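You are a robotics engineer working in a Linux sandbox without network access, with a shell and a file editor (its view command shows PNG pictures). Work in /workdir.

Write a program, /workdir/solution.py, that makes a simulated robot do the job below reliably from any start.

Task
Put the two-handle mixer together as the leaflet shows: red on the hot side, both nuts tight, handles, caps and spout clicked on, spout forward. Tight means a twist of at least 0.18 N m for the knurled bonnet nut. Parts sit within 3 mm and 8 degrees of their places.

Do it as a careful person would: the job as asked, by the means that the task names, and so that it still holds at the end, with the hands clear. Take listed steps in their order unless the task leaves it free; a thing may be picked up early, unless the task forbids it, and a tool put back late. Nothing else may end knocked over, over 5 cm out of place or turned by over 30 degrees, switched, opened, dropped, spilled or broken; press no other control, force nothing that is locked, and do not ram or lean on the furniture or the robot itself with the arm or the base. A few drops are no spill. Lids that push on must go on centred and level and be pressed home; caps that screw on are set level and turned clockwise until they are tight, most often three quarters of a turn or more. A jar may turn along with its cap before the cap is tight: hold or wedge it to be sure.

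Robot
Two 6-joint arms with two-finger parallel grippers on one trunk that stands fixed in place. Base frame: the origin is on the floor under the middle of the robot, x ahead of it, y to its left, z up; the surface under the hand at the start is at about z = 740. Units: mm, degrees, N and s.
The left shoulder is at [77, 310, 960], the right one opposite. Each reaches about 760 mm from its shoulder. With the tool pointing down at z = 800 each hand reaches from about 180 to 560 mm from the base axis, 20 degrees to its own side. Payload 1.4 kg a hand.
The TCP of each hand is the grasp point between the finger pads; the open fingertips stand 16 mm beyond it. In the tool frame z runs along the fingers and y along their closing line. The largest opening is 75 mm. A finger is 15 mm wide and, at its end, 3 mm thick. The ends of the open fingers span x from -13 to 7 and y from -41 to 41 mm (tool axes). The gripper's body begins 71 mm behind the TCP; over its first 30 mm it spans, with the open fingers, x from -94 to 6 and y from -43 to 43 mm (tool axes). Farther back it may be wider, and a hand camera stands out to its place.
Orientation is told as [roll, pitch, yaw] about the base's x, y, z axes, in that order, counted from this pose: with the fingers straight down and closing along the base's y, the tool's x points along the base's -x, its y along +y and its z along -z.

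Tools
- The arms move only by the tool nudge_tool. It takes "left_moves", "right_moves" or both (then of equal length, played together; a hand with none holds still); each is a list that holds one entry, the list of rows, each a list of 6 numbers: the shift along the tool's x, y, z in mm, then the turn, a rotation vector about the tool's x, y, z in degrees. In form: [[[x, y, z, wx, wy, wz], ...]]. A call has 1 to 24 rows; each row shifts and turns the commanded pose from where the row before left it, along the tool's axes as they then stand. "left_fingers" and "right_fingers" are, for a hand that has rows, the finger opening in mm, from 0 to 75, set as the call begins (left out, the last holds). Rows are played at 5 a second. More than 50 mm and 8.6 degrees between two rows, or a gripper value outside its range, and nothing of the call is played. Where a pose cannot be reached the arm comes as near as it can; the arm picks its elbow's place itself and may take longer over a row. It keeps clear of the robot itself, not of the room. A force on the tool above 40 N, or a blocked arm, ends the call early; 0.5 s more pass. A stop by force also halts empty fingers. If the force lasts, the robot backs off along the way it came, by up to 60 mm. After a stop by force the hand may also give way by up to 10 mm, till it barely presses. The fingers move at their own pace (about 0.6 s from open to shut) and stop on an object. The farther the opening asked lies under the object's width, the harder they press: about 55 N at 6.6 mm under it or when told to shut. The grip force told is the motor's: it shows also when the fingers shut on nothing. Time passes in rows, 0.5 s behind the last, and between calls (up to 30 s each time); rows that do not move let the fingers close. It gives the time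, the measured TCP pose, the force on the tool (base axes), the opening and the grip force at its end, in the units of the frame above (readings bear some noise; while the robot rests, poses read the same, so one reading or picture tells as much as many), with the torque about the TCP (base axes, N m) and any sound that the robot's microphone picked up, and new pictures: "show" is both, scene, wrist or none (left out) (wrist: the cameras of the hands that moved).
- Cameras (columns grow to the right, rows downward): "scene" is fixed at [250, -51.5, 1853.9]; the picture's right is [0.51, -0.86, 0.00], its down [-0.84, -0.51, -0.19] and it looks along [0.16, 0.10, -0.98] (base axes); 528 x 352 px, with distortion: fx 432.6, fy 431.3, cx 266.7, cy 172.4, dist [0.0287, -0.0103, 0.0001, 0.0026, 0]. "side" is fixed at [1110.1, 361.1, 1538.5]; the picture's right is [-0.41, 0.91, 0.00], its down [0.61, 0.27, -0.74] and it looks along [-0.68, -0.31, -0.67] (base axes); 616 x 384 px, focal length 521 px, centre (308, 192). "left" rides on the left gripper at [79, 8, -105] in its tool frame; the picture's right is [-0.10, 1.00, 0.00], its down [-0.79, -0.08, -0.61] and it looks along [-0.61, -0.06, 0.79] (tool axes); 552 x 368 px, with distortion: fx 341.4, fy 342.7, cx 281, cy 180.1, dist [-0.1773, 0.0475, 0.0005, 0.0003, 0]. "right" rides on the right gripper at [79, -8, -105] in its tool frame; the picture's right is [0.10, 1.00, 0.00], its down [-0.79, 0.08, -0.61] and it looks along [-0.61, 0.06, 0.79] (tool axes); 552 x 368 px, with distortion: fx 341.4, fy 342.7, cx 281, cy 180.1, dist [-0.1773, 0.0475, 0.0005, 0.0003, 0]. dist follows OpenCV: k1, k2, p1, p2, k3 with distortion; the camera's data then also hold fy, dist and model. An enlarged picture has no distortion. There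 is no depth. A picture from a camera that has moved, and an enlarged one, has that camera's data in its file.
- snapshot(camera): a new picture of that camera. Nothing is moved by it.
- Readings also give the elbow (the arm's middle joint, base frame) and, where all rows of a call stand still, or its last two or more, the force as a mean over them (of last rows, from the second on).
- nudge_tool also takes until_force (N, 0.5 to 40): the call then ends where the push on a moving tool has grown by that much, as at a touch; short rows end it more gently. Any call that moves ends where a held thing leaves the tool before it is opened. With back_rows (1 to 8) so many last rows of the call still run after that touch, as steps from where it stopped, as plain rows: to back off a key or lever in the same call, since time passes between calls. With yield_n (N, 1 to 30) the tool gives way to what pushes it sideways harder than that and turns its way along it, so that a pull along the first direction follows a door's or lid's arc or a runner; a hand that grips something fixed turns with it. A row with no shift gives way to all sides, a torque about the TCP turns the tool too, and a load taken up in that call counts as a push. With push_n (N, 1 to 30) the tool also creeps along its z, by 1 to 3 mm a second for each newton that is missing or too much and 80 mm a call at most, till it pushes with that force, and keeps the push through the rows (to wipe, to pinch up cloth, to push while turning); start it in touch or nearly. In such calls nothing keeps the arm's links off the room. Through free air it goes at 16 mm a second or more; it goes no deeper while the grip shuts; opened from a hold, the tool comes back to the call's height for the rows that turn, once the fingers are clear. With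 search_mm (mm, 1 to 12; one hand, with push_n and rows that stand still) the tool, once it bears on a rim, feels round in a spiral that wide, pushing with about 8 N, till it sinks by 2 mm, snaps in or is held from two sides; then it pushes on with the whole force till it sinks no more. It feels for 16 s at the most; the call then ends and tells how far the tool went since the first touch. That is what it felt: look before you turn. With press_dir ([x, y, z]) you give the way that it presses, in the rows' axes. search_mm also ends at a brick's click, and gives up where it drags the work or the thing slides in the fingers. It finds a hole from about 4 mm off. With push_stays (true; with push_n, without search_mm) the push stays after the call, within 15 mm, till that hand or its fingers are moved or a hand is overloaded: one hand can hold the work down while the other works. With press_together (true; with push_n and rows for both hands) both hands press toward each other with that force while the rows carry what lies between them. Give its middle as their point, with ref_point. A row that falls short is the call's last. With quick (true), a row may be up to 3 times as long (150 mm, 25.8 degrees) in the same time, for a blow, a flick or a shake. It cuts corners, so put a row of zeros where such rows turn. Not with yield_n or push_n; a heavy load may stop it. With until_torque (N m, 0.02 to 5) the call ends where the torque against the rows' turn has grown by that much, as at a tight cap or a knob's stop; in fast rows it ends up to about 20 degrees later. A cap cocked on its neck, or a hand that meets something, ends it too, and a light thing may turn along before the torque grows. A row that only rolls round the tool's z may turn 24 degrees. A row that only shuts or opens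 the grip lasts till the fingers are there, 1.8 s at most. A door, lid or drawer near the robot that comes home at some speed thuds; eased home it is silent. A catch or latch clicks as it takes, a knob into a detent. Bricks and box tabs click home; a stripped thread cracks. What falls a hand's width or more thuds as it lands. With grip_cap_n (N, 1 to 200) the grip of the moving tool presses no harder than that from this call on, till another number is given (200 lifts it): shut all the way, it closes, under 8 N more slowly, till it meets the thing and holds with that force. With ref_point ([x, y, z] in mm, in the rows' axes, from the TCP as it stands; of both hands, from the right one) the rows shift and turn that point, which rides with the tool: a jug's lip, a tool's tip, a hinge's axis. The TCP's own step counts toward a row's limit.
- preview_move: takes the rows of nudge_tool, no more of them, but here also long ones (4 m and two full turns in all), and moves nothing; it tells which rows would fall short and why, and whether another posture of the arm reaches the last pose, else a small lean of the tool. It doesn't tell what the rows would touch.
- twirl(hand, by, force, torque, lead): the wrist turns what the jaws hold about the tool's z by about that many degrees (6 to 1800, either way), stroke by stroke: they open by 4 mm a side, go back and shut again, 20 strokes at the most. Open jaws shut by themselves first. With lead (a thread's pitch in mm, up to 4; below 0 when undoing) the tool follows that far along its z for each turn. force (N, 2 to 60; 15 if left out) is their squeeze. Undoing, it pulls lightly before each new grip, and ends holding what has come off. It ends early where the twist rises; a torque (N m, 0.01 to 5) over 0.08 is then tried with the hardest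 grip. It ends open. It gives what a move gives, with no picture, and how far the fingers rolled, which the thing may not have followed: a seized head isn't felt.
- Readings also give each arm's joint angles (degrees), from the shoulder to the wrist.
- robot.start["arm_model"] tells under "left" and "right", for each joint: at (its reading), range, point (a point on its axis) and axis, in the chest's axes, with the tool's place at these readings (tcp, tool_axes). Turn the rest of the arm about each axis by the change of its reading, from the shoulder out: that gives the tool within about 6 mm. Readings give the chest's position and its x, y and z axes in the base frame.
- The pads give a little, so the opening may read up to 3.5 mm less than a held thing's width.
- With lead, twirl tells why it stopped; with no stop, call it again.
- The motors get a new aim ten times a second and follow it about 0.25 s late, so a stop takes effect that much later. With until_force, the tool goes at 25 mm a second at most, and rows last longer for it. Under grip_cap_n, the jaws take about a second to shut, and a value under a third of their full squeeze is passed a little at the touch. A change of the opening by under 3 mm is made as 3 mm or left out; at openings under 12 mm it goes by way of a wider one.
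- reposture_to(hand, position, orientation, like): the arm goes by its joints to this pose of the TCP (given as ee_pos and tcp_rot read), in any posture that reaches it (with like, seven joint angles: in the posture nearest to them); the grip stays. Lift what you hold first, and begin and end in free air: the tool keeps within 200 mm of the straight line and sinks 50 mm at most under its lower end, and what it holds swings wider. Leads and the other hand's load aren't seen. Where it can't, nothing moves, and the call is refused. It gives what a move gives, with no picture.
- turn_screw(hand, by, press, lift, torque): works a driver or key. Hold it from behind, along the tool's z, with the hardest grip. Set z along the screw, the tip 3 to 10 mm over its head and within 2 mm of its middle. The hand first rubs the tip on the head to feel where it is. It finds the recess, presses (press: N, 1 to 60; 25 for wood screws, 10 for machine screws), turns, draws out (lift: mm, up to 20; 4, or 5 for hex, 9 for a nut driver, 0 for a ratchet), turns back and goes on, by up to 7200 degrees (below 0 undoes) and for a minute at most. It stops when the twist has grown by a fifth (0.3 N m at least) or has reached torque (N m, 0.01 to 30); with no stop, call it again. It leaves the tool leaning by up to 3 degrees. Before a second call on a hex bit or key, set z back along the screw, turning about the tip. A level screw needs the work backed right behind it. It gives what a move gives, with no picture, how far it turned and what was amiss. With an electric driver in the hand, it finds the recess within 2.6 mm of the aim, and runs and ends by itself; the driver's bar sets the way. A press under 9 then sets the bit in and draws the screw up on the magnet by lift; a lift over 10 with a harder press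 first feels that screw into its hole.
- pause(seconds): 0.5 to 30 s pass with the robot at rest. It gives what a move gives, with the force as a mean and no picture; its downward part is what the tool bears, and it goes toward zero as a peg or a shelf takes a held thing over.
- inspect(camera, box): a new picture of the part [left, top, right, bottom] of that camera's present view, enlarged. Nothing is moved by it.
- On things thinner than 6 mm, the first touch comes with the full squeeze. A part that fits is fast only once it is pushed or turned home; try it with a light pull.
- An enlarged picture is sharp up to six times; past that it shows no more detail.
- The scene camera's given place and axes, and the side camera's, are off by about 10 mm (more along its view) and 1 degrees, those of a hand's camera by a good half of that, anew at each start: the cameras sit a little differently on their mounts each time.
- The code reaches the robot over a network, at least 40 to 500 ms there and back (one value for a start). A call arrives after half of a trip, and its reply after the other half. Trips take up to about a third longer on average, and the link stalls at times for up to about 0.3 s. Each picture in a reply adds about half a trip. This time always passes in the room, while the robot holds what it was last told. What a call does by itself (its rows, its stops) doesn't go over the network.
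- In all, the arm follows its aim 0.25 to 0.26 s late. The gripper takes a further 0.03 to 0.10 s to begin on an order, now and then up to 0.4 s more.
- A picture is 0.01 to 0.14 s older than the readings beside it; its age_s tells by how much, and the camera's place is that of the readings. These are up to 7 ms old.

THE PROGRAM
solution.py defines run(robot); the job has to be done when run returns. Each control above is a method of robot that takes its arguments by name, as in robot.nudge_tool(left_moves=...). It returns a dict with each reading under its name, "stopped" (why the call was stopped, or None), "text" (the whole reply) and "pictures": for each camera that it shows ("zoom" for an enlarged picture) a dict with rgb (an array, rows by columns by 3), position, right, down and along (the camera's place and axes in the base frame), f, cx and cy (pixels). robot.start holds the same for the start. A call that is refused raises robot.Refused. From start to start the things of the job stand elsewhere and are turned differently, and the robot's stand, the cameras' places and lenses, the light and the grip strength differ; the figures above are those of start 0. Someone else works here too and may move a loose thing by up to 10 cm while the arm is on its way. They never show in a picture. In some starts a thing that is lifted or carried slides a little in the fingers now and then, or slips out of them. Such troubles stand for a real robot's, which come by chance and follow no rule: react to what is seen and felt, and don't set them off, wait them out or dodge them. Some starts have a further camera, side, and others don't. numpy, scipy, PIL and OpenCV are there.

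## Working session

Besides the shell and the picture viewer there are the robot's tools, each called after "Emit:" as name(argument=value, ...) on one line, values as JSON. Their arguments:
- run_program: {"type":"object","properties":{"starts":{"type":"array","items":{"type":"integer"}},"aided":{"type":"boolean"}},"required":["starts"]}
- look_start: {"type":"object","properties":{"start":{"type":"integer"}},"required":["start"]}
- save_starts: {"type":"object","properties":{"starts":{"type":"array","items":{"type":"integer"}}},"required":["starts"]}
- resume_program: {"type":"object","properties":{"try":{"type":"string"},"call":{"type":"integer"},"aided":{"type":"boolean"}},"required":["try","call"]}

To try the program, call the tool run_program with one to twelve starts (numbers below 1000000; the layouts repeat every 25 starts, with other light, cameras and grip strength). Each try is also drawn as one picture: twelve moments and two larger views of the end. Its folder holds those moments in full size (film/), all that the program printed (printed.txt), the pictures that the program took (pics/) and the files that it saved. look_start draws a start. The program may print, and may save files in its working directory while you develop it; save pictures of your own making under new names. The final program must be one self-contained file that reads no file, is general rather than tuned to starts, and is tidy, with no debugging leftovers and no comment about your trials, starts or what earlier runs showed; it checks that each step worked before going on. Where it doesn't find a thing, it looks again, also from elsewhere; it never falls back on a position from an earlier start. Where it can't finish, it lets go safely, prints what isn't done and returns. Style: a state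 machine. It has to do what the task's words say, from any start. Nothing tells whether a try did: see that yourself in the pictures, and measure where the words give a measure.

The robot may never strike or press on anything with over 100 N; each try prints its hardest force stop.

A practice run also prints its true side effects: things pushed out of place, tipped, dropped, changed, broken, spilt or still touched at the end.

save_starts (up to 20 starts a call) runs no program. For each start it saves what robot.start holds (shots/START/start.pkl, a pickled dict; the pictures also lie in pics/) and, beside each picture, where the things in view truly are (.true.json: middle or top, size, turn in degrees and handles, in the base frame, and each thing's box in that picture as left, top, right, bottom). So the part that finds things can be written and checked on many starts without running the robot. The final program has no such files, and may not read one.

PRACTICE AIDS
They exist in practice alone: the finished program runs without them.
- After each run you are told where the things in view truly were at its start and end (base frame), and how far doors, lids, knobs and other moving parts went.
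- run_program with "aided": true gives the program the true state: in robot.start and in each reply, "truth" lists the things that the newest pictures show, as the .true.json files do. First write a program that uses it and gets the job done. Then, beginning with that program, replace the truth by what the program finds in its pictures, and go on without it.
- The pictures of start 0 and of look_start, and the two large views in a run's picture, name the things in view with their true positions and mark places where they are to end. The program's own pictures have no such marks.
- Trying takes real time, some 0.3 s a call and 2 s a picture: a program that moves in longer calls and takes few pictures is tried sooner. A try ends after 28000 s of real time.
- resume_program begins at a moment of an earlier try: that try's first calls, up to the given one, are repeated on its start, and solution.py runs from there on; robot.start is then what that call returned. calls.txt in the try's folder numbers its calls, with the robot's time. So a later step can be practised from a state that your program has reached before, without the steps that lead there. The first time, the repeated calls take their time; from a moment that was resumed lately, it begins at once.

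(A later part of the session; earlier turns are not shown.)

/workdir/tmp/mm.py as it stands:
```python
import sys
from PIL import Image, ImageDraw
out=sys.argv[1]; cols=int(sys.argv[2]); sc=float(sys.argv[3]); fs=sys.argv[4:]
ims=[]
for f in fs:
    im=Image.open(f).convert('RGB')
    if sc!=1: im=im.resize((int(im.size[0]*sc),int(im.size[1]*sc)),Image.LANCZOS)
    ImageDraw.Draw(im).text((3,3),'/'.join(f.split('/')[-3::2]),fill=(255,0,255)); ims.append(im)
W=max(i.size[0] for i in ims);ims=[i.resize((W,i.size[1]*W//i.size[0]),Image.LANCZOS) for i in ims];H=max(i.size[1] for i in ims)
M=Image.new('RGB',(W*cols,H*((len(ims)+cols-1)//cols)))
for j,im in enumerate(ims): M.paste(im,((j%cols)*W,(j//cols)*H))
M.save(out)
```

```bash
cd /workdir && cat src/g_body.py src/h_parts.py
```

```text
# ---------------------------------------------------------------- drawing the body near

WORKPLACE = np.array([300.0, 0.0])
FACING = -90.0


def grasp_pose(T, height, yaw, lean):
    """The hand's pose that puts its fingertips on a thing's axis at some height."""
    R = aim(yaw, lean)
    return pose(R, apply(T, (0, 0, height)) - 16 * R[:, 2])


class Hauler:
    """Slides the heavy body over the table, round the loose parts, and turns it to face the robot."""

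    def __init__(self, bench):
        self.bench, self.body = bench, bench.things["body"]

    @property
    def place(self):
        T = self.body.T
        return np.array([T[0, 3], T[1, 3], bearing(T[:3, 0])])

    def crowding(self, places, yaw):
        """For each place, the cost of the body standing there."""
        points = np.concatenate([apply(thing.T, thing.shape.edges[::3, :3]) for thing in self.bench.things.values()
                                 if thing is not self.body])
        points = points[points[:, 2] < TABLE + 40, :2]
        local = np.abs((points - places[:, None]) @ rot((0, 0, yaw))[:2, :2]) - (125, 56)
        gap = (length(local.clip(0)) + local.max(2).clip(None, 0)).min(1)
        return (30 - gap).clip(0) ** 2 / 20

    def plan(self):
        """The way to a place near the robot where there is room to turn, and the angle to turn by."""
        x, y, yaw = self.place
        xs, ys = np.arange(max(x, 340), 244, -10), y + np.arange(-250, 251, 10)
        cost, came = np.abs(ys - y) * 5, []
        turns = [wrap(FACING - yaw)] + ([wrap(FACING - yaw) - 360 * np.sign(wrap(FACING - yaw))] if abs(wrap(FACING - yaw)) > 150 else [])
        best = (np.inf,)
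        for row, at in enumerate(xs):
            places = np.c_[np.full(len(ys), at), ys]
            steps = cost + 0.01 * (ys[:, None] - ys) ** 2 + 1e6 * (np.abs(ys[:, None] - ys) > 21)
            came.append(steps.argmin(1))
            cost = steps.min(1) + self.crowding(places, yaw)
            for turn in turns if at < 341 else []:
                sweep = np.max([self.crowding(places, yaw + u * turn) for u in np.linspace(0, 1, 10)], 0)
                total = cost + 3 * sweep + 3 * self.crowding(places, FACING) + 0.02 * length(places - WORKPLACE) ** 2
                if total.min() < best[0]:
                    best = total.min(), row, total.argmin(), turn
        _, last, column, turn = best
        way = []
        for row in range(last, -1, -1):
            way.insert(0, (xs[row], ys[column], yaw))
            column = came[row][column]
        return np.array(way), turn

    def choose_hold(self, way, holds, height, gap):
        """The best of some (yaw, lean) for either hand to take the body along a way."""
        best, T = (-np.inf, None), self.body.T
        for arm in self.bench.arms.values():
            for yaw, lean in holds:
                hold = grasp_pose(T, height, yaw, lean)
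                along = [flat(x, y, TABLE, turned) @ inverse(T) @ hold for x, y, turned in (way[len(way) // 2], way[-1])]
                room = min(arm.room(each) for each in [hold, hold @ shift(z=-40)] + along)
                if room > 8:
                    clear = self.bench.clearance(arm, [hold, hold @ shift(z=-15)], gap).min()
                    worth = 4 * min(clear, 5) + 0.3 * min(room, 30) - 0.2 * lean - 0.05 * abs(wrap(yaw - arm.facing(T[:3, 3])))
                    if worth > best[0]:
                        best = worth, (arm, inverse(T) @ hold)
        if best[1] is None:
            raise Trouble("the body is out of reach")
        return best[1]

    def slide(self, arm, way):
        """Takes the gripped body along a way, pushing just as hard as its friction asks."""
        grip, push = inverse(self.body.T) @ arm.T, np.zeros(6)
        for x, y, yaw in way:
            for _ in range(8):
                reply = arm.move(flat(x, y, TABLE, yaw) @ grip, push=push, point=self.body.T[:3, 3] + 30 * UP, step=12)
                behind = np.array([x, y, yaw]) - self.place
                behind[2] = wrap(behind[2])
                push[[0, 1, 5]] += (0.2, 0.2, 0.05) * behind
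                dbg('slide', self.place.round(1), behind.round(1), push.round(2), arm.T[2, 3].round(1), arm.value('contact_force'), arm.gap)
                if reply["stopped"] or length(push[:2]) > 24 or abs(push[5]) > 2.2:
                    return False
                if length(behind[:2]) < 7 and abs(behind[2]) < 5:
                    break
        return True

    def shove(self, way, holds, height, gap):
        bench, body = self.bench, self.body
        arm, grip = self.choose_hold(way, holds, height, gap)
        bench.park(bench.other(arm))
        bench.close_in(arm, body, lambda: body.T @ grip, gap)
        arm.stay(4, fingers=0, grip_cap_n=200)
        body.hand_over(arm, np.zeros(6))
        self.slide(arm, way)
        x, y, yaw = self.place
        arm.move(arm.T, rest=2)
        body.put(None, flat(x, y, TABLE, yaw), [4, 4, 0, 0, 0, 8])
        arm.stay(3, fingers=gap)
        reply = arm.move(arm.T @ shift(z=-60), rest=2, show="wrist")
        bench.see(bench.picture(arm, reply), body)

    def draw_near(self):
        way, turn = self.plan()
        self.shove(way, [(yaw, lean) for yaw in range(-120, 121, 10) for lean in range(0, 46, 8)], 58, 50)

    def square_up(self):
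        way, turn = self.plan()
        start, end = self.place, way[-1] + (0, 0, turn)
        way = np.linspace(start, end, math.ceil(max(abs(turn) / 6, length(end[:2] - start[:2]) / 10)) + 1)
        self.shove(way, [(start[2] + 180 * k, 0) for k in range(2)], 41, 75)


# ---------------------------------------------------------------- taking parts and putting them in


@dataclass
class Kind:
    tip: float          # how high up the part the fingertips hold it
    width: float        # its width there
    squeeze: float
    lean: float         # the lean of the hand that suits it
    lift: float         # the rise that frees it from its holder
    entry: float        # its foot's height over the table where it meets its partner,
    rest: float         # where the hand can lower it to,
    home: float         # and where it is in place
    partner: str = ""   # the part that it goes onto, if not the body
    fastening: str = ""


KINDS = {
    "seat": Kind(5, 16.2, 8, 5, 15, 86, 81, 52),
    "cartridge": Kind(35, 11.4, 200, 25, 30, 86, 62, 62),
    "nut": Kind(6, 32.4, 55, 0, 15, 124, 83, 78.5, "cartridge", "screw"),
    "bell": Kind(30, 45, 30, 15, 15, 124, 52, 52, "cartridge"),
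    "handle": Kind(12, 43.4, 200, 10, 15, 124, 109, 108, "cartridge", "press"),
    "cap": Kind(10, 22, 200, 5, 15, 139, 133, 132.5, "handle", "press"),
    "spout": Kind(42, 16.6, 200, 25, 40, 76.5, 54, 53, "", "press"),
    "rod": Kind(88, 13, 30, 25, 40, 74, 52, 52),
}
SLIDING = np.array([0.3, 5, 5, 8, 1, 1])    # how a part can slide between the pads
PROBES = [(0, 0), (0, 0), (0, 1.3), (0, -1.3), (1.2, 0), (-1.2, 0), (0, 2.6), (0, -2.6)]


class Fitter:
    """One part on its way from the table into the mixer."""

    def __init__(self, bench, name):
        self.bench, self.part, self.body = bench, bench.things[name], bench.things["body"]
        side = name.split()[0]
        self.kind = KINDS[name.split()[-1]]
        self.site = WELLS.get(side, GUIDE if name == "rod" else (0, 0))
        self.partner = bench.things[f"{side} {self.kind.partner}"] if self.kind.partner else None
        self.arm, self.turn = None, 0.0

    def target(self, height, turn=0.0):
        """The part's pose on the axis that it goes onto."""
        if self.partner:
            return self.partner.T @ flat(0, 0, height - KINDS[self.kind.partner].home, turn)
        return self.body.T @ flat(*self.site, height, turn)

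    def hand_at(self, height, aside=(0, 0)):
        return self.target(height, self.turn) @ shift(*aside) @ inverse(self.part.local)

    @property
    def height(self):
        return (inverse(self.target(0)) @ self.part.T)[2, 3]

    @property
    def held(self):
        return self.kind.width - 4.5 < self.arm.gap < self.kind.width + 2.5

    # taking it

    def best_turn(self, arm, grip):
        """What it is worth, and how the part is best turned, to put it in when held by grip."""
        kind, best = self.kind, (-np.inf, 0.0)
        around = [thing for thing in self.bench.things.values() if thing is self.part or thing is self.body
                  or thing.parent is self.body and length(thing.local[:2, 3] - self.site) < 10]
        options = []
        for turn in [0.0] if self.part.name == "spout" else np.arange(-180, 180, 10.0):
            holds = [self.target(height, turn) @ grip for height in (kind.entry + 15, kind.rest)]
            askew = abs(wrap(bearing(holds[0][:3, 1]) - 90 - arm.facing(holds[0][:3, 3])))
            room = min(arm.room(T) for T in holds) if askew < 100 else 0
            if room > 8:
                options.append((0.2 * min(room, 30) - 0.05 * askew, turn, holds))
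        for worth, turn, holds in sorted(options, key=lambda option: -option[0]):
            if worth > best[0]:
                clear = self.bench.clearance(arm, holds, kind.width + 8, around).min()
                best = max(best, (worth + 2 * min(clear - 8, 0), turn))
        return best

    def choose_grasp(self):
        """The hand, its yaw and lean, and the opening that suit both the taking and the putting in."""
        bench, kind, T = self.bench, self.kind, self.part.T
        options, best = [], (-np.inf,)
        for arm in bench.arms.values():
            facing = arm.facing(T[:3, 3])
            for lean in range(0, 51, 5):
                placing = None
                for yaw in [bearing(T[:3, 1])] if self.part.name == "spout" else facing + np.arange(-90, 91, 15):
                    hold = grasp_pose(T, kind.tip, yaw, lean)
                    room = min(arm.room(each) for each in (hold, shift(z=kind.lift) @ hold, hold @ shift(z=-45)))
                    if room > 8:
                        placing = placing or self.best_turn(arm, inverse(T) @ hold)
                        worth = placing[0] + 0.2 * min(room, 25) - 0.25 * abs(lean - kind.lean) - 0.05 * abs(wrap(yaw - facing))
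                        options += [(worth + 0.25 * spare, arm, yaw, lean, min(kind.width + spare, 75)) for spare in (22, 14, 8)]
        for worth, arm, yaw, lean, gap in sorted(options, key=lambda option: -option[0]):
            if worth > best[0]:
                hold = grasp_pose(T, kind.tip, yaw, lean)
                clear = bench.clearance(arm, [hold @ shift(z=-back) for back in (0, 12, 30)], gap, (self.part,), False).min()
                if worth + 2 * min(clear - 7, 0) > best[0]:
                    best = worth + 2 * min(clear - 7, 0), arm, yaw, lean, gap, clear
        if len(best) == 1:
            raise Trouble(f"the {self.part.name} is out of reach")
        dbg('grasp', self.part.name, best[1].name, round(best[2]), best[3:])
        return best[1:5]

    def fetch(self):
        bench, part, kind = self.bench, self.part, self.kind
        arm, yaw, lean, gap = self.choose_grasp()
        self.arm = arm
        bench.park(bench.other(arm))
        bench.close_in(arm, part, lambda: grasp_pose(part.T, kind.tip, yaw, lean), gap)
        arm.stay(7, fingers=0, grip_cap_n=kind.squeeze)
        dbg('shut', arm.gap, arm.value('gripper_force'))
        if not self.held:
            raise Trouble(f"the fingers missed the {part.name}")
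        ahead, _, up = arm.miss(grasp_pose(part.T, kind.tip, yaw, lean), TIP) @ rot((0, 0, yaw))
        part.put(arm, inverse(shift(y=ahead, z=up) @ grasp_pose(np.eye(4), kind.tip, 90, lean)), [0.2, 1.2, 1.2, 3, 0.5, 0.5])
        start = arm.T
        for rise in np.linspace(0, kind.lift, 4)[1:]:
            arm.move(shift(z=rise) @ start, step=4)
            arm.trim(shift(z=rise) @ start, part.local[:3, 3], 0.5)
            dbg('lift', rise, arm.miss(shift(z=rise) @ start, part.local[:3, 3]), arm.value('contact_force'))

    # putting it in

    def look(self, arm, overview=None):
        """Learns from a close picture how the part lies in the fingers and where it has to go."""
        bench = self.bench
        if overview and not bench.see(overview, self.body, 8 * STANDING):
            raise Trouble("the body is not where it was")
        site = apply(self.target(0), np.r_[circle(18, self.kind.entry - 25), circle(18, self.kind.entry)])
        picture = bench.close_up(arm, np.r_[self.part.skin, site], 12)
        bench.see(picture, self.body)
        if self.partner:
            bench.see(picture, self.partner)
        return bench.see(picture, self.part, SLIDING, 0.22)

    def offer(self):
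        """Carries the part to just above its place, where the free hand's camera watches from the side."""
        bench, arm, above = self.bench, self.arm, self.kind.entry + 15
        self.turn = self.best_turn(arm, inverse(self.part.local))[1]
        self.look(arm, bench.picture(arm, bench.travel(arm, self.hand_at(above), rest=2, show="wrist")))
        self.look(bench.other(arm), bench.watch(bench.other(arm), self.target(above)[:3, 3]))

    def lower(self, aside):
        """Lets the part down till it rests on something."""
        arm, kind, height = self.arm, self.kind, self.height
        while height > self.height - 9 and height > kind.rest - 14:
            height -= 6 if kind.rest + 6 < self.height < kind.entry - 6 else 3
            stopped = arm.move(self.hand_at(height, aside), step=3)["stopped"]
            dbg('lower %.1f' % height, (inverse(self.target(0, self.turn)) @ self.part.T)[:3, 3].round(1), arm.value('contact_force'))
            if stopped or not self.held:
                raise Trouble(f"the {self.part.name} was stopped or lost on its way in")
            if self.height > height + 6:
                continue
            arm.trim(self.hand_at(self.height, aside), self.part.local[:3, 3], 0.4)

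    def insert(self):
        arm, kind, above = self.arm, self.kind, self.kind.entry + 4
        self.bench.link.heard = ""
        for count, aside in enumerate(PROBES):
            arm.move(self.hand_at(above, aside), step=4, rest=1)
            if count < 2:
                self.look(arm)
                self.look(self.bench.other(arm))
                arm.move(self.hand_at(above, aside), step=4, rest=1)
            arm.settle(self.hand_at(above, aside), self.part.local[:3, 3], 0.45)
            lag = arm.lag.copy()
            self.lower(aside)
            if self.height < kind.rest + min(3, 0.6 * (kind.entry - kind.rest)):
                return
            above, arm.lag = self.height + 6, lag
        raise Trouble(f"the {self.part.name} does not go in")

    def press(self, point):
        """Pushes straight down, harder and harder, till something clicks."""
        arm, link = self.arm, self.bench.link
        T, arm.lag = arm.T, np.zeros(6)
        for force in range(8, 42, 3):
            if "snap" in link.heard or "click" in link.heard:
                break
            stopped = arm.move(T, push=np.array([0, 0, -force, 0, 0, 0]), point=point, step=4, rest=1)["stopped"]
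            dbg('press', force, arm.miss(T, TIP), arm.value('contact_force'))
            if stopped:
                break
        arm.move(T, step=6)
        return "snap" in link.heard or "click" in link.heard

    def screw(self):
        """Runs the nut down in half turns of the upright hand, and pulls it tight."""
        arm, kind = self.arm, self.kind
        facing, turned, free = arm.facing(self.target(0)[:3, 3]), 0.0, []

        def hand(yaw, low=0.0):
            return grasp_pose(self.target(max(kind.rest - turned * 1.5 / 360, kind.home) - low), kind.tip, yaw, 0)

        def arc(first, last, low=0.0):
            return [arm.command_for(hand(yaw, low)) for yaw in np.linspace(first, last, int(abs(last - first) / 8.2) + 2)[1:]]

        def yaw_now():
            return facing + wrap(bearing(arm.T[:3, 1]) - 90 - facing)

        self.open_hand(52, 0)
        while turned < 2000:
            arm.move(hand(yaw_now()), step=6)
            arm.drive(arc(yaw_now(), facing + 88))
            arm.settle(hand(facing + 88), TIP, 1.0, 1.5, 4)
            arm.stay(5, fingers=0, grip_cap_n=kind.squeeze)
            if not self.held:
                raise Trouble(f"the fingers missed the {self.part.name}")
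            first = yaw_now()
            arm.move(hand(first, 3))
            stopped = arm.drive(arc(facing + 88, facing - 80, 3), until_torque=0.2)["stopped"]
            twist_read, tight = arm.value("wrist_torque")[2], False
            dbg('stroke', round(first - yaw_now()), twist_read, arm.miss(hand(yaw_now()), TIP), arm.gap)
            if stopped and free:
                yaw = yaw_now()
                for extra in np.arange(4, 25, 2.0):
                    arm.move(hand(yaw - extra, 2), rest=1)
                    dbg('extra', extra, round(yaw - yaw_now(), 1), arm.value("wrist_torque")[2])
                    tight = arm.value("wrist_torque")[2] - np.median(free) > 0.28
                    if tight or yaw_now() < facing - 100:
                        break
            elif not stopped:
                free.append(twist_read)
            turned += first - yaw_now()
            arm.move(hand(yaw_now()))
            arm.stay(3, fingers=52)
            if tight:
                dbg('tight', turned)
                return True
        return False

    def open_hand(self, gap, rise):
        arm = self.arm
        if self.part.parent is arm:
            arm.move(arm.T, step=4)
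            arm.stay(4, fingers=gap)
            self.part.put(self.body, inverse(self.body.T) @ self.target(self.kind.home), [0.3, 0.3, 0.3, 0.5, 0.5, 0.5])
        if rise:
            return arm.move(arm.T @ shift(z=-10), shift(z=rise) @ arm.T @ shift(z=-10), step=8, rest=2, show="wrist")

    def inspect(self, reply):
        """Looks at the part in its place; gives how far it is from home, or None if it is not there."""
        bench, arm, part = self.bench, self.arm, self.part
        bench.see(bench.picture(arm, reply), self.body, 8 * STANDING)
        picture = bench.close_up(arm, part.skin, 45)
        bench.see(picture, self.body)
        part.loosen([0.2, 0.2, 3, 1, 1, 4])
        if not bench.see(picture, part, [2, 2, 8, 5, 5, 10]):
            return None
        return untwist(inverse(self.body.T @ flat(*self.site, self.kind.home)) @ part.T)
```

```bash
cd /workdir && cat dev/b.sh dev/tail.py dev/x12.py dev/x1.py dev/sh.sh dev/off.py; cat tmp/tab.py; ls shots/0 shots/0/pics; cat shots/0/pics/*scene*.true.json | head -c 3000
```

```text
#!/bin/bash
# dev/b.sh [experiment.py] [run call]   -> development build
cd /workdir; cat src/*.py dev/tail.py > solution.py
[ -n "$1" ] && [ "$1" != "-" ] && cat "$1" >> solution.py
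if [ -n "$2" ]; then python3 - "$2" "$3" >> solution.py <<'P'
import sys,base64,zlib
print('CALL0=%s\nCKPT=%r'%(sys.argv[2],base64.b64encode(zlib.compress(open(f'/workdir/runs/{sys.argv[1]}/ck{sys.argv[2]}.pkl','rb').read())).decode()))
P
fi
python3 -c "import ast;ast.parse(open('/workdir/solution.py').read())"

# ================================================================ development only
import pickle,time,sys,os,base64,zlib
np.set_printoptions(precision=2,suppress=True,linewidth=200)
class Log:
    def __init__(s,robot):
        s.r=robot;s.log=[];s.start=robot.start;s.Refused=robot.Refused;s.n=globals().get('CALL0',0);s.t0=time.time()
    def __getattr__(s,name):
        f=getattr(s.r,name)
        def g(**kw):
            r=f(**kw);s.n+=1
            if 'truth' in r: s.truth=r['truth']
            odd=[l for l in r['text'].split('\n') if l and not l.startswith(('clock','left_','right_','chest','left joints','right joints')) ] if name not in('inspect','snapshot') else []
            odd=[l for l in odd if 'picture' not in l.lower() and 'truth' not in l and 'stops so far' not in l]
            if odd: print('   [%d] %s:'%(s.n,name),' | '.join(odd)[:330])
            s.log.append((s.n,name,kw,{k:v for k,v in r.items() if k not in('pictures','text')}))
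            return r
        return g
LOG=None;SEEN=[];VERBOSE=True
def dbg(*a): say('  ',*a)
def say(*a): print('%d'%LOG.n,*a,flush=True)
_locate=locate
def locate(picture,shape,expected,spread,blockers=(),**k):
    t=time.time();fit=_locate(picture,shape,expected,spread,blockers,**k);globals()['LAST']=(fit,blockers,expected,time.time()-t);return fit
def overlay(picture,shape,T,blockers,name):
    im=cv2.resize(picture.raw,None,fx=1.5,fy=1.5,interpolation=cv2.INTER_CUBIC)
    for u in Outline(picture,shape,T,blockers).pixels: cv2.circle(im,tuple(int(v) for v in ((u+.5)*1.5-.5)*16),14,(255,0,255),-1,cv2.LINE_AA,4)
    if picture.camera.parent: im=im[::-1,::-1]
    cv2.imwrite('v%04d_%s.jpg'%(LOG.n,name.replace(' ','_')),im[...,::-1])
_pinit=Picture.__init__
def pinit(s,data,camera): _pinit(s,data,camera);s.raw=np.ascontiguousarray(data['rgb']);s.data={k:v for k,v in data.items() if k!='rgb'}
Picture.__init__=pinit
_see=Bench.see
def see(s,picture,thing,*a,**k):
    before=thing.local;ok=_see(s,picture,thing,*a,**k);fit,bl,exp,dt=LAST
    if VERBOSE: say('  see',thing.name,'zoom' if picture.focal[0]>500 else '','ok' if ok else 'NO','%.2f'%fit.score,'off',untwist(inverse(exp)@fit.T).round(1),'moved',untwist(inverse(before)@thing.local).round(1),'sur %.0f'%SUR,'%.1fs'%dt)
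    overlay(picture,thing.shape,fit.T,bl,thing.name)
    SEEN.append(dict(n=LOG.n,name=thing.name,ok=ok,fit=fit.T,score=fit.score,T=inverse(picture.camera.T)@thing.T,cam=picture.camera.T,data=picture.data,png=cv2.imencode('.png',picture.raw)[1],exp=exp,
        gap=picture.camera.parent.gap if picture.camera.parent else None,mount=picture.camera.local,parent=getattr(thing.parent,'name',None),others={n:t.T for n,t in s.things.items()}))
    return ok
Bench.see=see;SUR=0
_sur=Belief.surprise
def sur(s,*a): globals()['SUR']=_sur(s,*a);return SUR
Belief.surprise=sur
def state(arm,T=None,tag=''):
    W=arm.T;r=arm.link.readings
    say(tag,arm.name[0],'t',r['clock'],W[:3,3].round(1),'' if T is None else 'e %s %s'%((W[:3,3]-T[:3,3]).round(1),rotvec(W[:3,:3]@T[:3,:3].T).round(1)),'F',arm.value('contact_force'),'M',arm.value('wrist_torque'),'dq',(arm.linkage.solve(arm.command)[0]-arm.joints).round(1),'gap',arm.gap,arm.value('gripper_force'))
def truth(*names):
    for t in getattr(LOG,'truth',[]):
        if any(n in t['name'] for n in names): say('   truth',t['name'],t['centre'],t['yaw'],t['tilt'],t['foot_top_z'])
class _P(pickle.Pickler):
    def persistent_id(s,o):
        if o is LOG: return 'robot'
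        if isinstance(o,Shape):
            for k,v in SHAPES.items():
                if v is o: return 'shape:'+k
        if isinstance(o,type) and o.__name__ in globals() and globals()[o.__name__] is o and o.__module__==Link.__module__: return 'class:'+o.__name__
        if isinstance(o,np.ndarray) and o.dtype==np.float32 and o.ndim==3: return 'img:1:1'
        if isinstance(o,np.ndarray) and o.dtype==np.uint8 and o.ndim==3: return 'img:%d:%d'%o.shape[:2]
class _U(pickle.Unpickler):
    def persistent_load(s,p):
        k=p.split(':');return LOG if p=='robot' else SHAPES[k[1]] if k[0]=='shape' else globals()[k[1]] if k[0]=='class' else np.zeros((int(k[1]),int(k[2]),3),np.uint8)
def checkpoint(job,tag=''):
    with open('ck%d.pkl'%LOG.n,'wb') as f: _P(f).dump(job)
    say('checkpoint',tag)
def restore():
    import io
    job=_U(io.BytesIO(zlib.decompress(base64.b64decode(CKPT)))).load()
    b=getattr(job,'bench',job)
    b.things['body'].shape=body_shape()
    for c in ('green','teal'):
        if c in b.things: b.things[c].shape=tray_shape(c)
    b.link.heard=''
    for a in b.arms.values():
        if not hasattr(a,'first_picture'): a.first_picture=Picture(dict(rgb=np.zeros((368,552,3),np.uint8),f=341.4,fy=342.7,cx=281,cy=180.1,dist=[-0.1773,0.0475,0.0005,0.0003,0]),a.camera)
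    if hasattr(job,'kind'): job.kind=KINDS[job.part.name.split()[-1]]
    return job
def aided_survey(b):
    rng=np.random.default_rng(0)
    for t in b.link.robot.start['truth']:
        n=t['name'];x,y,_=t['centre'];z=t['foot_top_z'][0];side='hot' if y>0 else 'cold';e=rng.normal(size=2)*3
        if n=='faucet body': b.add('body',body_shape(),flat(x+e[0],y+e[1],TABLE,t['yaw']),[6,6,0,0,0,2]);continue
        kind=next((k for k in SHAPES if k in n),None)
        if not kind: continue
        if kind=='spout': x,y=apply(flat(x,y,0,t['yaw']),(0,36,0))[:2]
        z=TABLE+(TRAY_FLOOR if z>742 else 0)
        b.add(kind if kind in('spout','rod') else side+' '+kind,SHAPES[kind],flat(x+e[0],y+e[1],z,t['yaw']),[6,6,.3,1,1,3])
        if kind=='cartridge':
            c='green' if y>0 else 'teal';at=SOCKETS[c][side+' cartridge'];b.add(c,tray_shape(c),flat(x+e[0],y+e[1],TABLE,t['yaw'])@shift(-at[0],-at[1]),[6,6,0,0,0,2])
_run=globals().get('run')
def run(robot):
    globals()['LOG']=Log(robot)
    try: (globals().get('main') or _run)(LOG)
    finally:
        pickle.dump(LOG.log,open('log.pkl','wb'));pickle.dump(SEEN,open('seen.pkl','wb'));print('calls',LOG.n,'real %.0f s'%(time.time()-LOG.t0))

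def rel(f,tag=""):
    P=inverse(f.target(0,f.turn))@f.part.T
    a=f.arm;say(tag,'part',P[:3,3].round(1),rotvec(P[:3,:3]).round(1),'F',a.value('contact_force'),'M',a.value('wrist_torque'),'dq',(a.linkage.solve(a.command)[0]-a.joints).round(1),'gap',a.gap)
def zoom(f,name):
    pic=f.bench.close_up(f.arm,apply(f.target(0),np.r_[circle(20,f.kind.entry-25),circle(20,f.kind.entry+20)]));cv2.imwrite('z%04d_%s.jpg'%(LOG.n,name),pic.raw[::-1,::-1,::-1]);return pic
def fit(b,name):
    f=Fitter(b,name);f.fetch();f.offer();rel(f);truth(name.split()[-1]);checkpoint(f,'offer '+name);return finish(f)
def finish(f):
    b=f.bench;name=f.part.name
    f.insert();zoom(f,'in')
    if f.kind.fastening=='press': say('PRESS',f.press(f.part.T[:3,3]))
    if f.kind.fastening=='screw': say('SCREW',f.screw())
    r=f.open_hand(f.kind.width+14,40)
    say('INSPECT',name,f.inspect(r));truth(name.split()[-1]);checkpoint(b,'done '+name)
def main(R):
    b=restore();body=b.things['body']
    for n in ('cartridge','nut','bell','handle','cap'): fit(b,'cold '+n)
    fit(b,'spout');fit(b,'rod')
def calibrate(b,arm,views):
    b.take_turn(arm);body=b.things['body']
    for v in views:
        pic=b.view(arm,apply(body.T,(0,0,50)),[(v[0],l,v[2]) for l in range(v[1],50,8)],75)
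        if pic is None: say('no view',v);continue
        b.see(pic,body)
def report(b):
    for a in b.arms.values():
        m=b.belief.mean;s=np.sqrt(np.diag(b.belief.cov))
        say(a.name,'dq',m[a.offsets],'+-',s[a.offsets],'sag',m[a.sag][1:5],'stand',m[a.stand],'mount',m[a.camera.slots])
    say('body',untwist(b.things['body'].T))
def main(R):
    b=Bench(R);aided_survey(b)
    for a in b.arms.values():
        say(b.see_fingers(a,Picture(R.start['pictures'][a.name],a.camera)),LAST[0].score)
    for a in b.arms.values():
        calibrate(b,a,[(0,10,300),(-40,10,260),(-25,30,230),(35,30,260),(40,5,250),(0,0,240)])
    report(b);checkpoint(b)
#!/bin/bash
# dev/sh.sh [cols] [scale] [glob]: print the newest run and montage its pictures
cd /workdir; r=runs/$(ls runs | tail -1); [ -n "$R" ] && r=runs/$R; cut -c1-230 $r/printed.txt | head -${N:-150}; rm -f tmp/a.png; python3 tmp/mm.py tmp/a.png ${1:-4} ${2:-0.6} $(ls $r/${3:-[vz]*.jpg} | sort -t/ -k3.2)
import pickle,json,glob,sys,time
exec(''.join(open(f).read() for f in sorted(glob.glob('/workdir/src/*.py'))))
np.set_printoptions(precision=1,suppress=True,linewidth=200)
class Fake:
    def __init__(s,i):
        s.start=pickle.load(open(f'/workdir/shots/{i}/start.pkl','rb'));seen={}
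        for f in glob.glob(f'/workdir/shots/{i}/pics/*.true.json'):
            for t in json.load(open(f))['things']: seen[(t['name'],tuple(t['centre']))]=t
        s.start['truth']=list(seen.values())
def true_survey(b):
    for t in b.link.robot.start['truth']:
        n=t['name'];x,y,_=t['centre'];z=t['foot_top_z'][0];side='hot' if y>0 else 'cold'
        if n=='faucet body': b.add('body',body_shape(),flat(x,y,TABLE,t['yaw']),[6,6,0,0,0,2]);continue
        kind=next((k for k in SHAPES if k in n),None)
        if not kind: continue
        if kind=='spout': x,y=apply(flat(x,y,0,t['yaw']),(0,36,0))[:2]
        z=TABLE+(TRAY_FLOOR if z>742 else 0)
        b.add(kind if kind in('spout','rod') else side+' '+kind,SHAPES[kind],flat(x,y,z,t['yaw']),[6,6,.3,1,1,3])
        if kind=='cartridge':
            c='green' if y>0 else 'teal';at=SOCKETS[c][side+' cartridge'];b.add(c,tray_shape(c),flat(x,y,TABLE,t['yaw'])@shift(-at[0],-at[1]),[6,6,0,0,0,2])
import json,glob,collections
D=collections.defaultdict(list)
for i in range(25):
    seen={}
    for f in glob.glob(f'shots/{i}/pics/*.true.json'):
        for t in json.load(open(f))['things']:
            seen[(t['name'],tuple(t['centre']))]=t
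    for (n,c),t in sorted(seen.items()):
        side='' if n not in('rubber seat','cover bell','knurled bonnet nut') else ('L' if c[1]>-50 else 'R')
        D[n+side].append((i,c,t['yaw'],t['tilt'],t['size']))
for n,v in D.items():
    print(n,v[0][4],len(v)); print('   ',' '.join(f"{i}:({c[0]:.0f},{c[1]:.0f},{c[2]:.0f};{y:.0f}{'' if not t else ',t%d'%t})" for i,c,y,t,s in v))
shots/0:
pics
start.pkl

shots/0/pics:
000_left.json
000_left.png
000_left.true.json
000_right.json
000_right.png
000_right.true.json
000_scene.json
000_scene.png
000_scene.true.json
000_side.json
000_side.png
000_side.true.json
{"time_s": 0.0, "things": [{"name": "faucet body", "centre": [537.0, -52.0, 783.0], "size": [250.0, 110.0, 86.0], "yaw": -128.0, "tilt": 0, "foot_top_z": [740.0, 826.0], "box": [295, 110, 371, 214]}, {"name": "rubber seat", "centre": [442.0, 146.0, 749.0], "size": [16.0, 16.0, 10.0], "yaw": -10.0, "tilt": 0, "foot_top_z": [744.0, 754.0], "box": [245, 150, 251, 158]}, {"name": "hot cartridge", "centre": [600.0, 230.0, 775.0], "size": [23.0, 23.0, 62.0], "yaw": -90.0, "tilt": 0, "foot_top_z": [744.0, 806.0], "box": [248, 80, 257, 93]}, {"name": "cover bell", "centre": [525.0, 290.0, 768.0], "size": [50.0, 50.0, 49.0], "yaw": -90.0, "tilt": 0, "foot_top_z": [744.0, 793.0], "box": [209, 89, 229, 111]}, {"name": "rubber seat", "centre": [445.0, -380.0, 749.0], "size": [16.0, 16.0, 10.0], "yaw": -90.0, "tilt": 0, "foot_top_z": [744.0, 754.0], "box": [422, 257, 430, 263]}, {"name": "cold cartridge", "centre": [600.0, -315.0, 775.0], "size": [23.0, 23.0, 62.0], "yaw": -90.0, "tilt": 0, "foot_top_z": [744.0, 806.0], "box": [429, 188, 442, 197]}, {"name": "cover bell", "centre": [525.0, -260.0, 768.0], "size": [50.0, 50.0, 49.0], "yaw": -90.0, "tilt": 0, "foot_top_z": [744.0, 793.0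], "box": [389, 197, 412, 218]}, {"name": "drain lift rod", "centre": [600.0, 160.0, 794.0], "size": [14.0, 14.0, 100.0], "yaw": -90.0, "tilt": 0, "foot_top_z": [744.0, 844.0], "box": [272, 87, 277, 102]}, {"name": "knurled bonnet nut", "centre": [441.0, 205.0, 752.0], "size": [33.0, 33.0, 17.0], "yaw": 18.0, "tilt": 0, "foot_top_z": [744.0, 761.0], "box": [222, 136, 235, 149]}, {"name": "red banded handle", "centre": [529.0, 220.0, 759.0], "size": [44.0, 44.0, 31.0], "yaw": 28.0, "tilt": 0, "foot_top_z": [744.0, 775.0], "box": [233, 103, 249, 121]}, {"name": "hot index cap", "centre": [459.0, 366.0, 748.0], "size": [22.0, 22.0, 16.0], "yaw": 37.0, "tilt": 0, "foot_top_z": [740.0, 756.0], "box": [178, 103, 187, 112]}, {"name": "knurled bonnet nut", "centre": [383.0, -313.0, 748.0], "size": [33.0, 33.0, 17.0], "yaw": 151.0, "tilt": 0, "foot_top_z": [740.0, 757.0], "box": [383, 260, 398, 274]}, {"name": "blue banded handle", "centre": [525.0, -340.0, 759.0], "size": [44.0, 44.0, 31.0], "yaw": -90.0, "tilt": 0, "foot_top_z": [744.0, 775.0], "box": [419, 214, 440, 233]}, {"name": "cold index cap", "centre": [465.0, -280.0, 752.0], "size": [22.0, 22.0, 16.0], "yaw": 140.0, "tilt": 0, "foot_top_z": [744.0, 760.0], "box": [391, 227, 400, 236]}, {"name": "faucet spout", "centre": [564.0, -385.0, 801.0], "size": [30.0, 99.0, 116.0], "yaw": -90.0, "tilt": 2, "foot_top_z": [741.0, 861.0], "box": [448, 201, 474, 237]}, {"name": "faucet fittings tray", "centre": [525.0, -320.0, 754.0], "size": [220.0, 240.0, 28.0], "yaw": -90.0, "tilt": 0, "foot_top_z": [740.0, 768.0], "box": [360, 160, 480, 283]}]}
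```

View /workdir/start0/pics/000_scene.png

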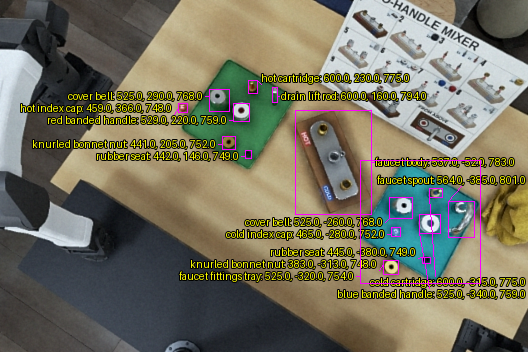

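```bash
cd /workdir && cat dev/dimfit.py | head -80; tail -30 runs/029_start0/printed.txt | cut -c1-220
```

```text
exec(open('/workdir/dev/meas.py').read())
def blockers_of(e):
    back=inverse(e['cam']);out=[]
    for n,T in e['others'].items():
        if n!=e['name'] and length(T[:3,3]-(e['cam']@e['T'])[:3,3])<200:
            k=n.split()[-1]
            out.append((SHAPES[k] if k in SHAPES else BODY if k=='body' else TR[k],back@T))
    out.append((finger_shape(e['gap']),inverse(e['mount'])))
    if e.get('hand') is not None: out.append((finger_shape(e['hand'][1]),back@e['hand'][0]))
    return out
BODY=body_shape();TR={c:tray_shape(c) for c in SOCKETS}
def group(run,name,ns,fixed=False):
    es=[entry(run,n,name) for n in ns]
    if len(es)>1: es[1]['hand']=(es[0]['cam']@inverse(es[0]['mount']),es[0]['gap'])
    return dict(es=es,W=es[-1]['cam']@es[-1]['T'],c=[np.zeros(6) for e in es])
def dimfit(make,d,groups,free=None,show=True):
    d=dict(d);free=free or list(d);d0=dict(d)
    for R in (4,3,2,2,1.5):
        s=make(d);M=[]
        for g in groups:
            for j,e in enumerate(g['es']):
                T=inverse(e['cam'])@g['W']@twist(g['c'][j]);eye=inverse(T)[:3,3];P,t,tr=s.contour(eye);pic=e['pic']
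                ok=pic.shows(apply(T,P),R+3)&(tr>0)&~s.hides(P,eye)
                for o,B in blockers_of(e): ok&=~o.hides(apply(inverse(B)@T,P),inverse(B)[:3,3],-.6)
                i=np.nonzero(ok)[0];u=pic.project(apply(T,P[i]));w=unit(pic.project(apply(T,P[i]+.1*t[i]))-u);n=np.c_[-w[:,1],w[:,0]]
                k=np.arange(-R-1,R+1.1,.5);v=sample(pic.image,u[:,None]+n[:,None]*k[:,None]);ch=length(v[:,2:]-v[:,:-2]);l,m,r=ch[:,:-2],ch[:,1:-1],ch[:,2:]
                off=k[2:-2]+.25*(l-r)/np.minimum(l-2*m+r,-1e-3);st=((m>=l)&(m>r))*m*np.exp(-off**2/(2*(R*.6)**2));b=st.argmax(1);a=np.arange(len(i));good=st[a,b]>4
                M.append((g,j,e,i[good],(u+n*off[a,b][:,None])[good],n[good],len(P)))
        nd=len(free);idx={id(g):nd+6*k for k,g in enumerate(groups)};nv=nd+6*len(groups)+6*len(M)
        def res(s,m,W,c):
            g,j,e,i,u,n,N=m;T=inverse(e['cam'])@W@twist(c);P=s.contour(inverse(T)[:3,3])[0]
            if len(P)!=N: return None
            return ((e['pic'].project(apply(T,P[i]))-u)*n).sum(1)
        S=[(make({**d,k:d[k]+.003}),make({**d,k:d[k]-.003})) for k in free];Js=[];rs=[];lam=np.r_[np.full(nd,1/1.5**2),np.full(6*len(groups),1e-2),np.tile(1/np.array([.15,.15,.15,.15,.15,.15])**2,len(M))];x0=np.zeros(nv);x0[:nd]=[d[k]-d0[k] for k in free]
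        for q,m in enumerate(M):
            g,j=m[:2];r=res(s,m,g['W'],g['c'][j]);J=np.zeros((len(r),nv));o=nd+6*len(groups)+6*q;x0[o:o+6]=g['c'][j]
            for k,(p,mn) in enumerate(S):
                a=res(p,m,g['W'],g['c'][j]);J[:,k]=(a-r)/.003 if a is not None else (r-res(mn,m,g['W'],g['c'][j]))/.003
            for k in range(6):
                J[:,o+k]=(res(s,m,g['W'],g['c'][j]+.01*np.eye(6)[k])-r)/.01
                if len(g['es'])>1: J[:,idx[id(g)]+k]=J[:,o+k]
            if len(g['es'])==1: lam[o:o+3]=1/.4**2
            Js.append(J);rs.append(r)
        J=np.concatenate(Js);r=np.concatenate(rs);x=np.zeros(nv)
        for it in range(8):
            w=.5/(1+((r+J@x)/(R*.3))**2);x=-np.linalg.solve(J.T@(J*w[:,None])+np.diag(lam),J.T@(w*r)+lam*x0)
        for k,n in enumerate(free): d[n]+=x[k]
        for g in groups: g['W']=g['W']@twist(x[idx[id(g)]:][:6])
        for q,m in enumerate(M): m[0]['c'][m[1]]=m[0]['c'][m[1]]+x[nd+6*len(groups)+6*q:][:6]
    print('med %.2f'%np.median(np.abs(r)),{k:round(float(v),2) for k,v in d.items()})
    for g in groups: print('   W',g['W'][:3,3],'was',(g['es'][-1]['cam']@g['es'][-1]['T'])[:3,3],'c',np.array(g['c'])[:,:3].ravel())
    s=make(d);return [draw(e,[(s,inverse(e['cam'])@g['W']@twist(g['c'][j]),blockers_of(e))],2.5,14) for g in groups[-1:] for j,e in enumerate(g['es'])]
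def rings(s,d,names):
    for r,z in names: s.ring(d.get(r,r),d.get(z,z))
    return s
def cap(d): return rings(Shape().turned([(d['p0'],0),(d['p'],1.4),(d['p'],d['z1']),(d['r'],d['z1']),(d['r'],d['z2']),(d['rt'],d['h'])]),d,[('p0',0),('r','z1'),('r','z2'),('rt','h')])
def nut(d): return rings(Shape().turned([(d['r'],0),(d['r'],d['h']-.7),(d['rt'],d['h'])],(d['b'],0)),d,[('r',0),('rt','h'),('b','h')])
def bell(d): return rings(Shape().turned([(d['r0'],0),(d['r1'],d['z1']),(d['rt'],d['h'])],(d['b'],0)),d,[('r0',0),('r1','z1'),('rt','h'),('b','h')])
def handle(d): return rings(Shape().turned([(d['hub'],0),(d['hub'],d['z0']),(d['r'],d['z0']),(d['r'],d['z1']),(d['rb'],d['z1']),(d['rb'],d['z2']),(d['r'],d['z2']),(d['r'],30),(d['rt'],d['h'])],(d['b'],d['zb'])),d,[('hub',0),('r','z0'),('rb','z1'),('r','z2'),('rt','h'),('bc','h'),('b','zc'),('b','zb')])
def cart(d): return rings(Shape().turned([(d['r0'],0),(d['r0'],d['z1']),(d['rf'],d['z1']),(d['rf'],d['z2']),(d['r1'],d['z2']),(d['r1'],d['z3']),(d['r2'],d['z3']),(d['r2'],d['h']-.8)]),d,[('rb',0),('r0','o1'),('r0','o2'),('rf','z1'),('rg','z2'),('r2','z4'),('rt','h')])
def seat(d): return rings(Shape().turned([(d['r'],0),(d['r'],9.3),(7.5,10)],(d['b'],0)),d,[('rt',9.7),('rb',0),('b',10)])
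def spout(d):
    shape=Shape().turned([(d['rs'],0),(d['rs'],d['z1']),(d['rf'],d['z1']),(d['rf'],d['z2']),(d['rg'],d['z3']),(d['r'],d['z3']),(d['r'],d['zc'])])
    rings(shape,d,[('rb',0),('rs','o1'),('rs','o2'),('rs','o3'),('rs','o4'),('rf','z1'),('rf','z2'),('rg','z3')])
    frames=[shift(y=-d['R'],z=d['zc'])@twist((0,0,0,a,0,0))@shift(y=d['R']) for a in np.linspace(0,d['A'],13)]
    for a,b in zip(frames[:-1],frames[1:]): shape.tube(a[:3,3],b[:3,3],d['r'],d['r'],4)
    for a,b in zip(frames[:-2:2],frames[2::2]): shape.hull(np.r_[apply(a,circle(7.8,count=8)),apply(b,circle(7.8,count=8))])
    end=frames[-1]@twist((0,d['ny'],0,d['na'],0,0))
    shape.tube(apply(end,(0,0,d['n0'])),apply(end,(0,0,d['n1'])),d['rn'],d['rn']).ring(d['rn'],d['n0'],frame=end).ring(d['rn'],d['n1'],frame=end)
    return shape.hull(apply(end,np.r_[circle(d['rn'],d['n0'],count=10),circle(d['rn'],d['n1'],count=10)]))
if __name__=='__main__':
    G=lambda name,*ps:[group('029',name,p) for p in ps];ims=[]
    ims+=dimfit(cap,dict(p0=7,p=8.2,z1=7.1,r=10.9,z2=14.5,rt=9.4,h=16),G('cold cap',(771,773),(775,776)))
    g=G('cold nut',(576,578),(580,581));g[1]['W']=g[1]['W']@shift(z=2.4);ims+=dimfit(nut,dict(r=16.2,rt=15.6,b=6.5,h=17),g)
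    ims+=dimfit(bell,dict(r0=24.8,r1=21.2,z1=45.4,rt=18.3,h=49,b=6.6),G('cold bell',(677,679),(681,682)))
    ims+=dimfit(handle,dict(hub=12,z0=7.8,r=21.7,z1=17.4,rb=20.6,z2=24.2,rt=21.2,h=31,b=8.4,bc=9.6,zc=29.8,zb=23.4),G('cold handle',(729,731),(771,773),(733,734)))
    ims+=dimfit(cart,dict(rb=7.9,r0=8.15,o1=15.4,o2=17.4,z1=23.4,rf=11.3,rg=11.1,z2=27.3,r1=5.6,z3=45,z4=45.7,r2=3.85,rt=3.1,h=62),G('cold cartridge',(576,578),(535,537),(539,540)))
    g=G('spout',(820,822),(824,825))
    for x in g: x['W']=x['W']@shift(z=-1.3)
    ims+=dimfit(spout,dict(rb=8,rs=8.6,o1=5.9,o2=7.8,o3=13.6,o4=15.5,z1=24.8,rf=15,z2=32,rg=11.5,z3=35,r=8.2,zc=69.6,R=35.5,A=168,ny=0,na=0,n0=-1,n1=12.5,rn=10.2),g)
853   see body  ok 0.62 off [-1.9 -0.5  0.2 -0.   0.1 -0. ] moved [0. 0. 0. 0. 0. 0.] sur 3 0.3s
854   see body  ok 0.61 off [ 0.  -0.2  0.1  0.   0.   0.2] moved [0. 0. 0. 0. 0. 0.] sur 1 0.2s
854   see spout  ok 0.47 off [-0.2  0.8 -1.8 -1.6  0.3  2.5] moved [-0.   0.2 -1.3 -1.6  0.2  2.5] sur 4 0.3s
854 INSPECT spout [-0.02  0.21 -1.26 -1.61  0.2   2.47]
854    truth faucet spout [265.0, -8.0, 850.0] -88.0 0 [792.0, 909.0]
854 checkpoint done spout
854    grasp rod left -15 (50, 35, np.float64(30.0))
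856   see rod  ok 0.36 off [-4.3  1.7 -1.5 -0.5 -1.6  0. ] moved [-4.3  2.1 -0.1 -0.2 -1.4  0. ] sur 4 0.1s
861    settle 4 [1.1 1.5 1.7] [ 0.5  0.9 -1.9  1.1 -0.9 -0.8]
866    settle 4 [-0.3 -0.3 -1.7] [ 0.7  0.5 -1.2  0.9 -0.6 -0.7]
868    settle 1 [0.1 0.3 0.4] [ 0.8  0.7 -1.5  0.6 -0.3 -0.6]
869    shut 0.0 29.3
calls 869 real 829 s
Traceback (most recent call last):
  File "solution.py", line 1433, in run
    try: (globals().get('main') or _run)(LOG)
         ~~~~~~~~~~~~~~~~~~~~~~~~~~~~~~~^^^^^
  File "solution.py", line 1454, in main
    fit(b,'spout');fit(b,'rod')
                   ~~~^^^^^^^^^
  File "solution.py", line 1443, in fit
    f=Fitter(b,name);f.fetch();f.offer();rel(f);truth(name.split()[-1]);checkpoint(f,'offer '+name);return finish(f)
                     ~~~~~~~^^
  File "solution.py", line 1203, in fetch
    raise Trouble(f"the fingers missed the {part.name}")
<run_path>.Trouble: the fingers missed the rod
```

```bash
cd /workdir && python3 tmp/mm.py tmp/a.png 4 0.85 $(for i in 0 1 2 3 4 5 6 7 8 9 10 11; do echo shots/$i/pics/000_scene.png; done)
```

```text
(no output)
```

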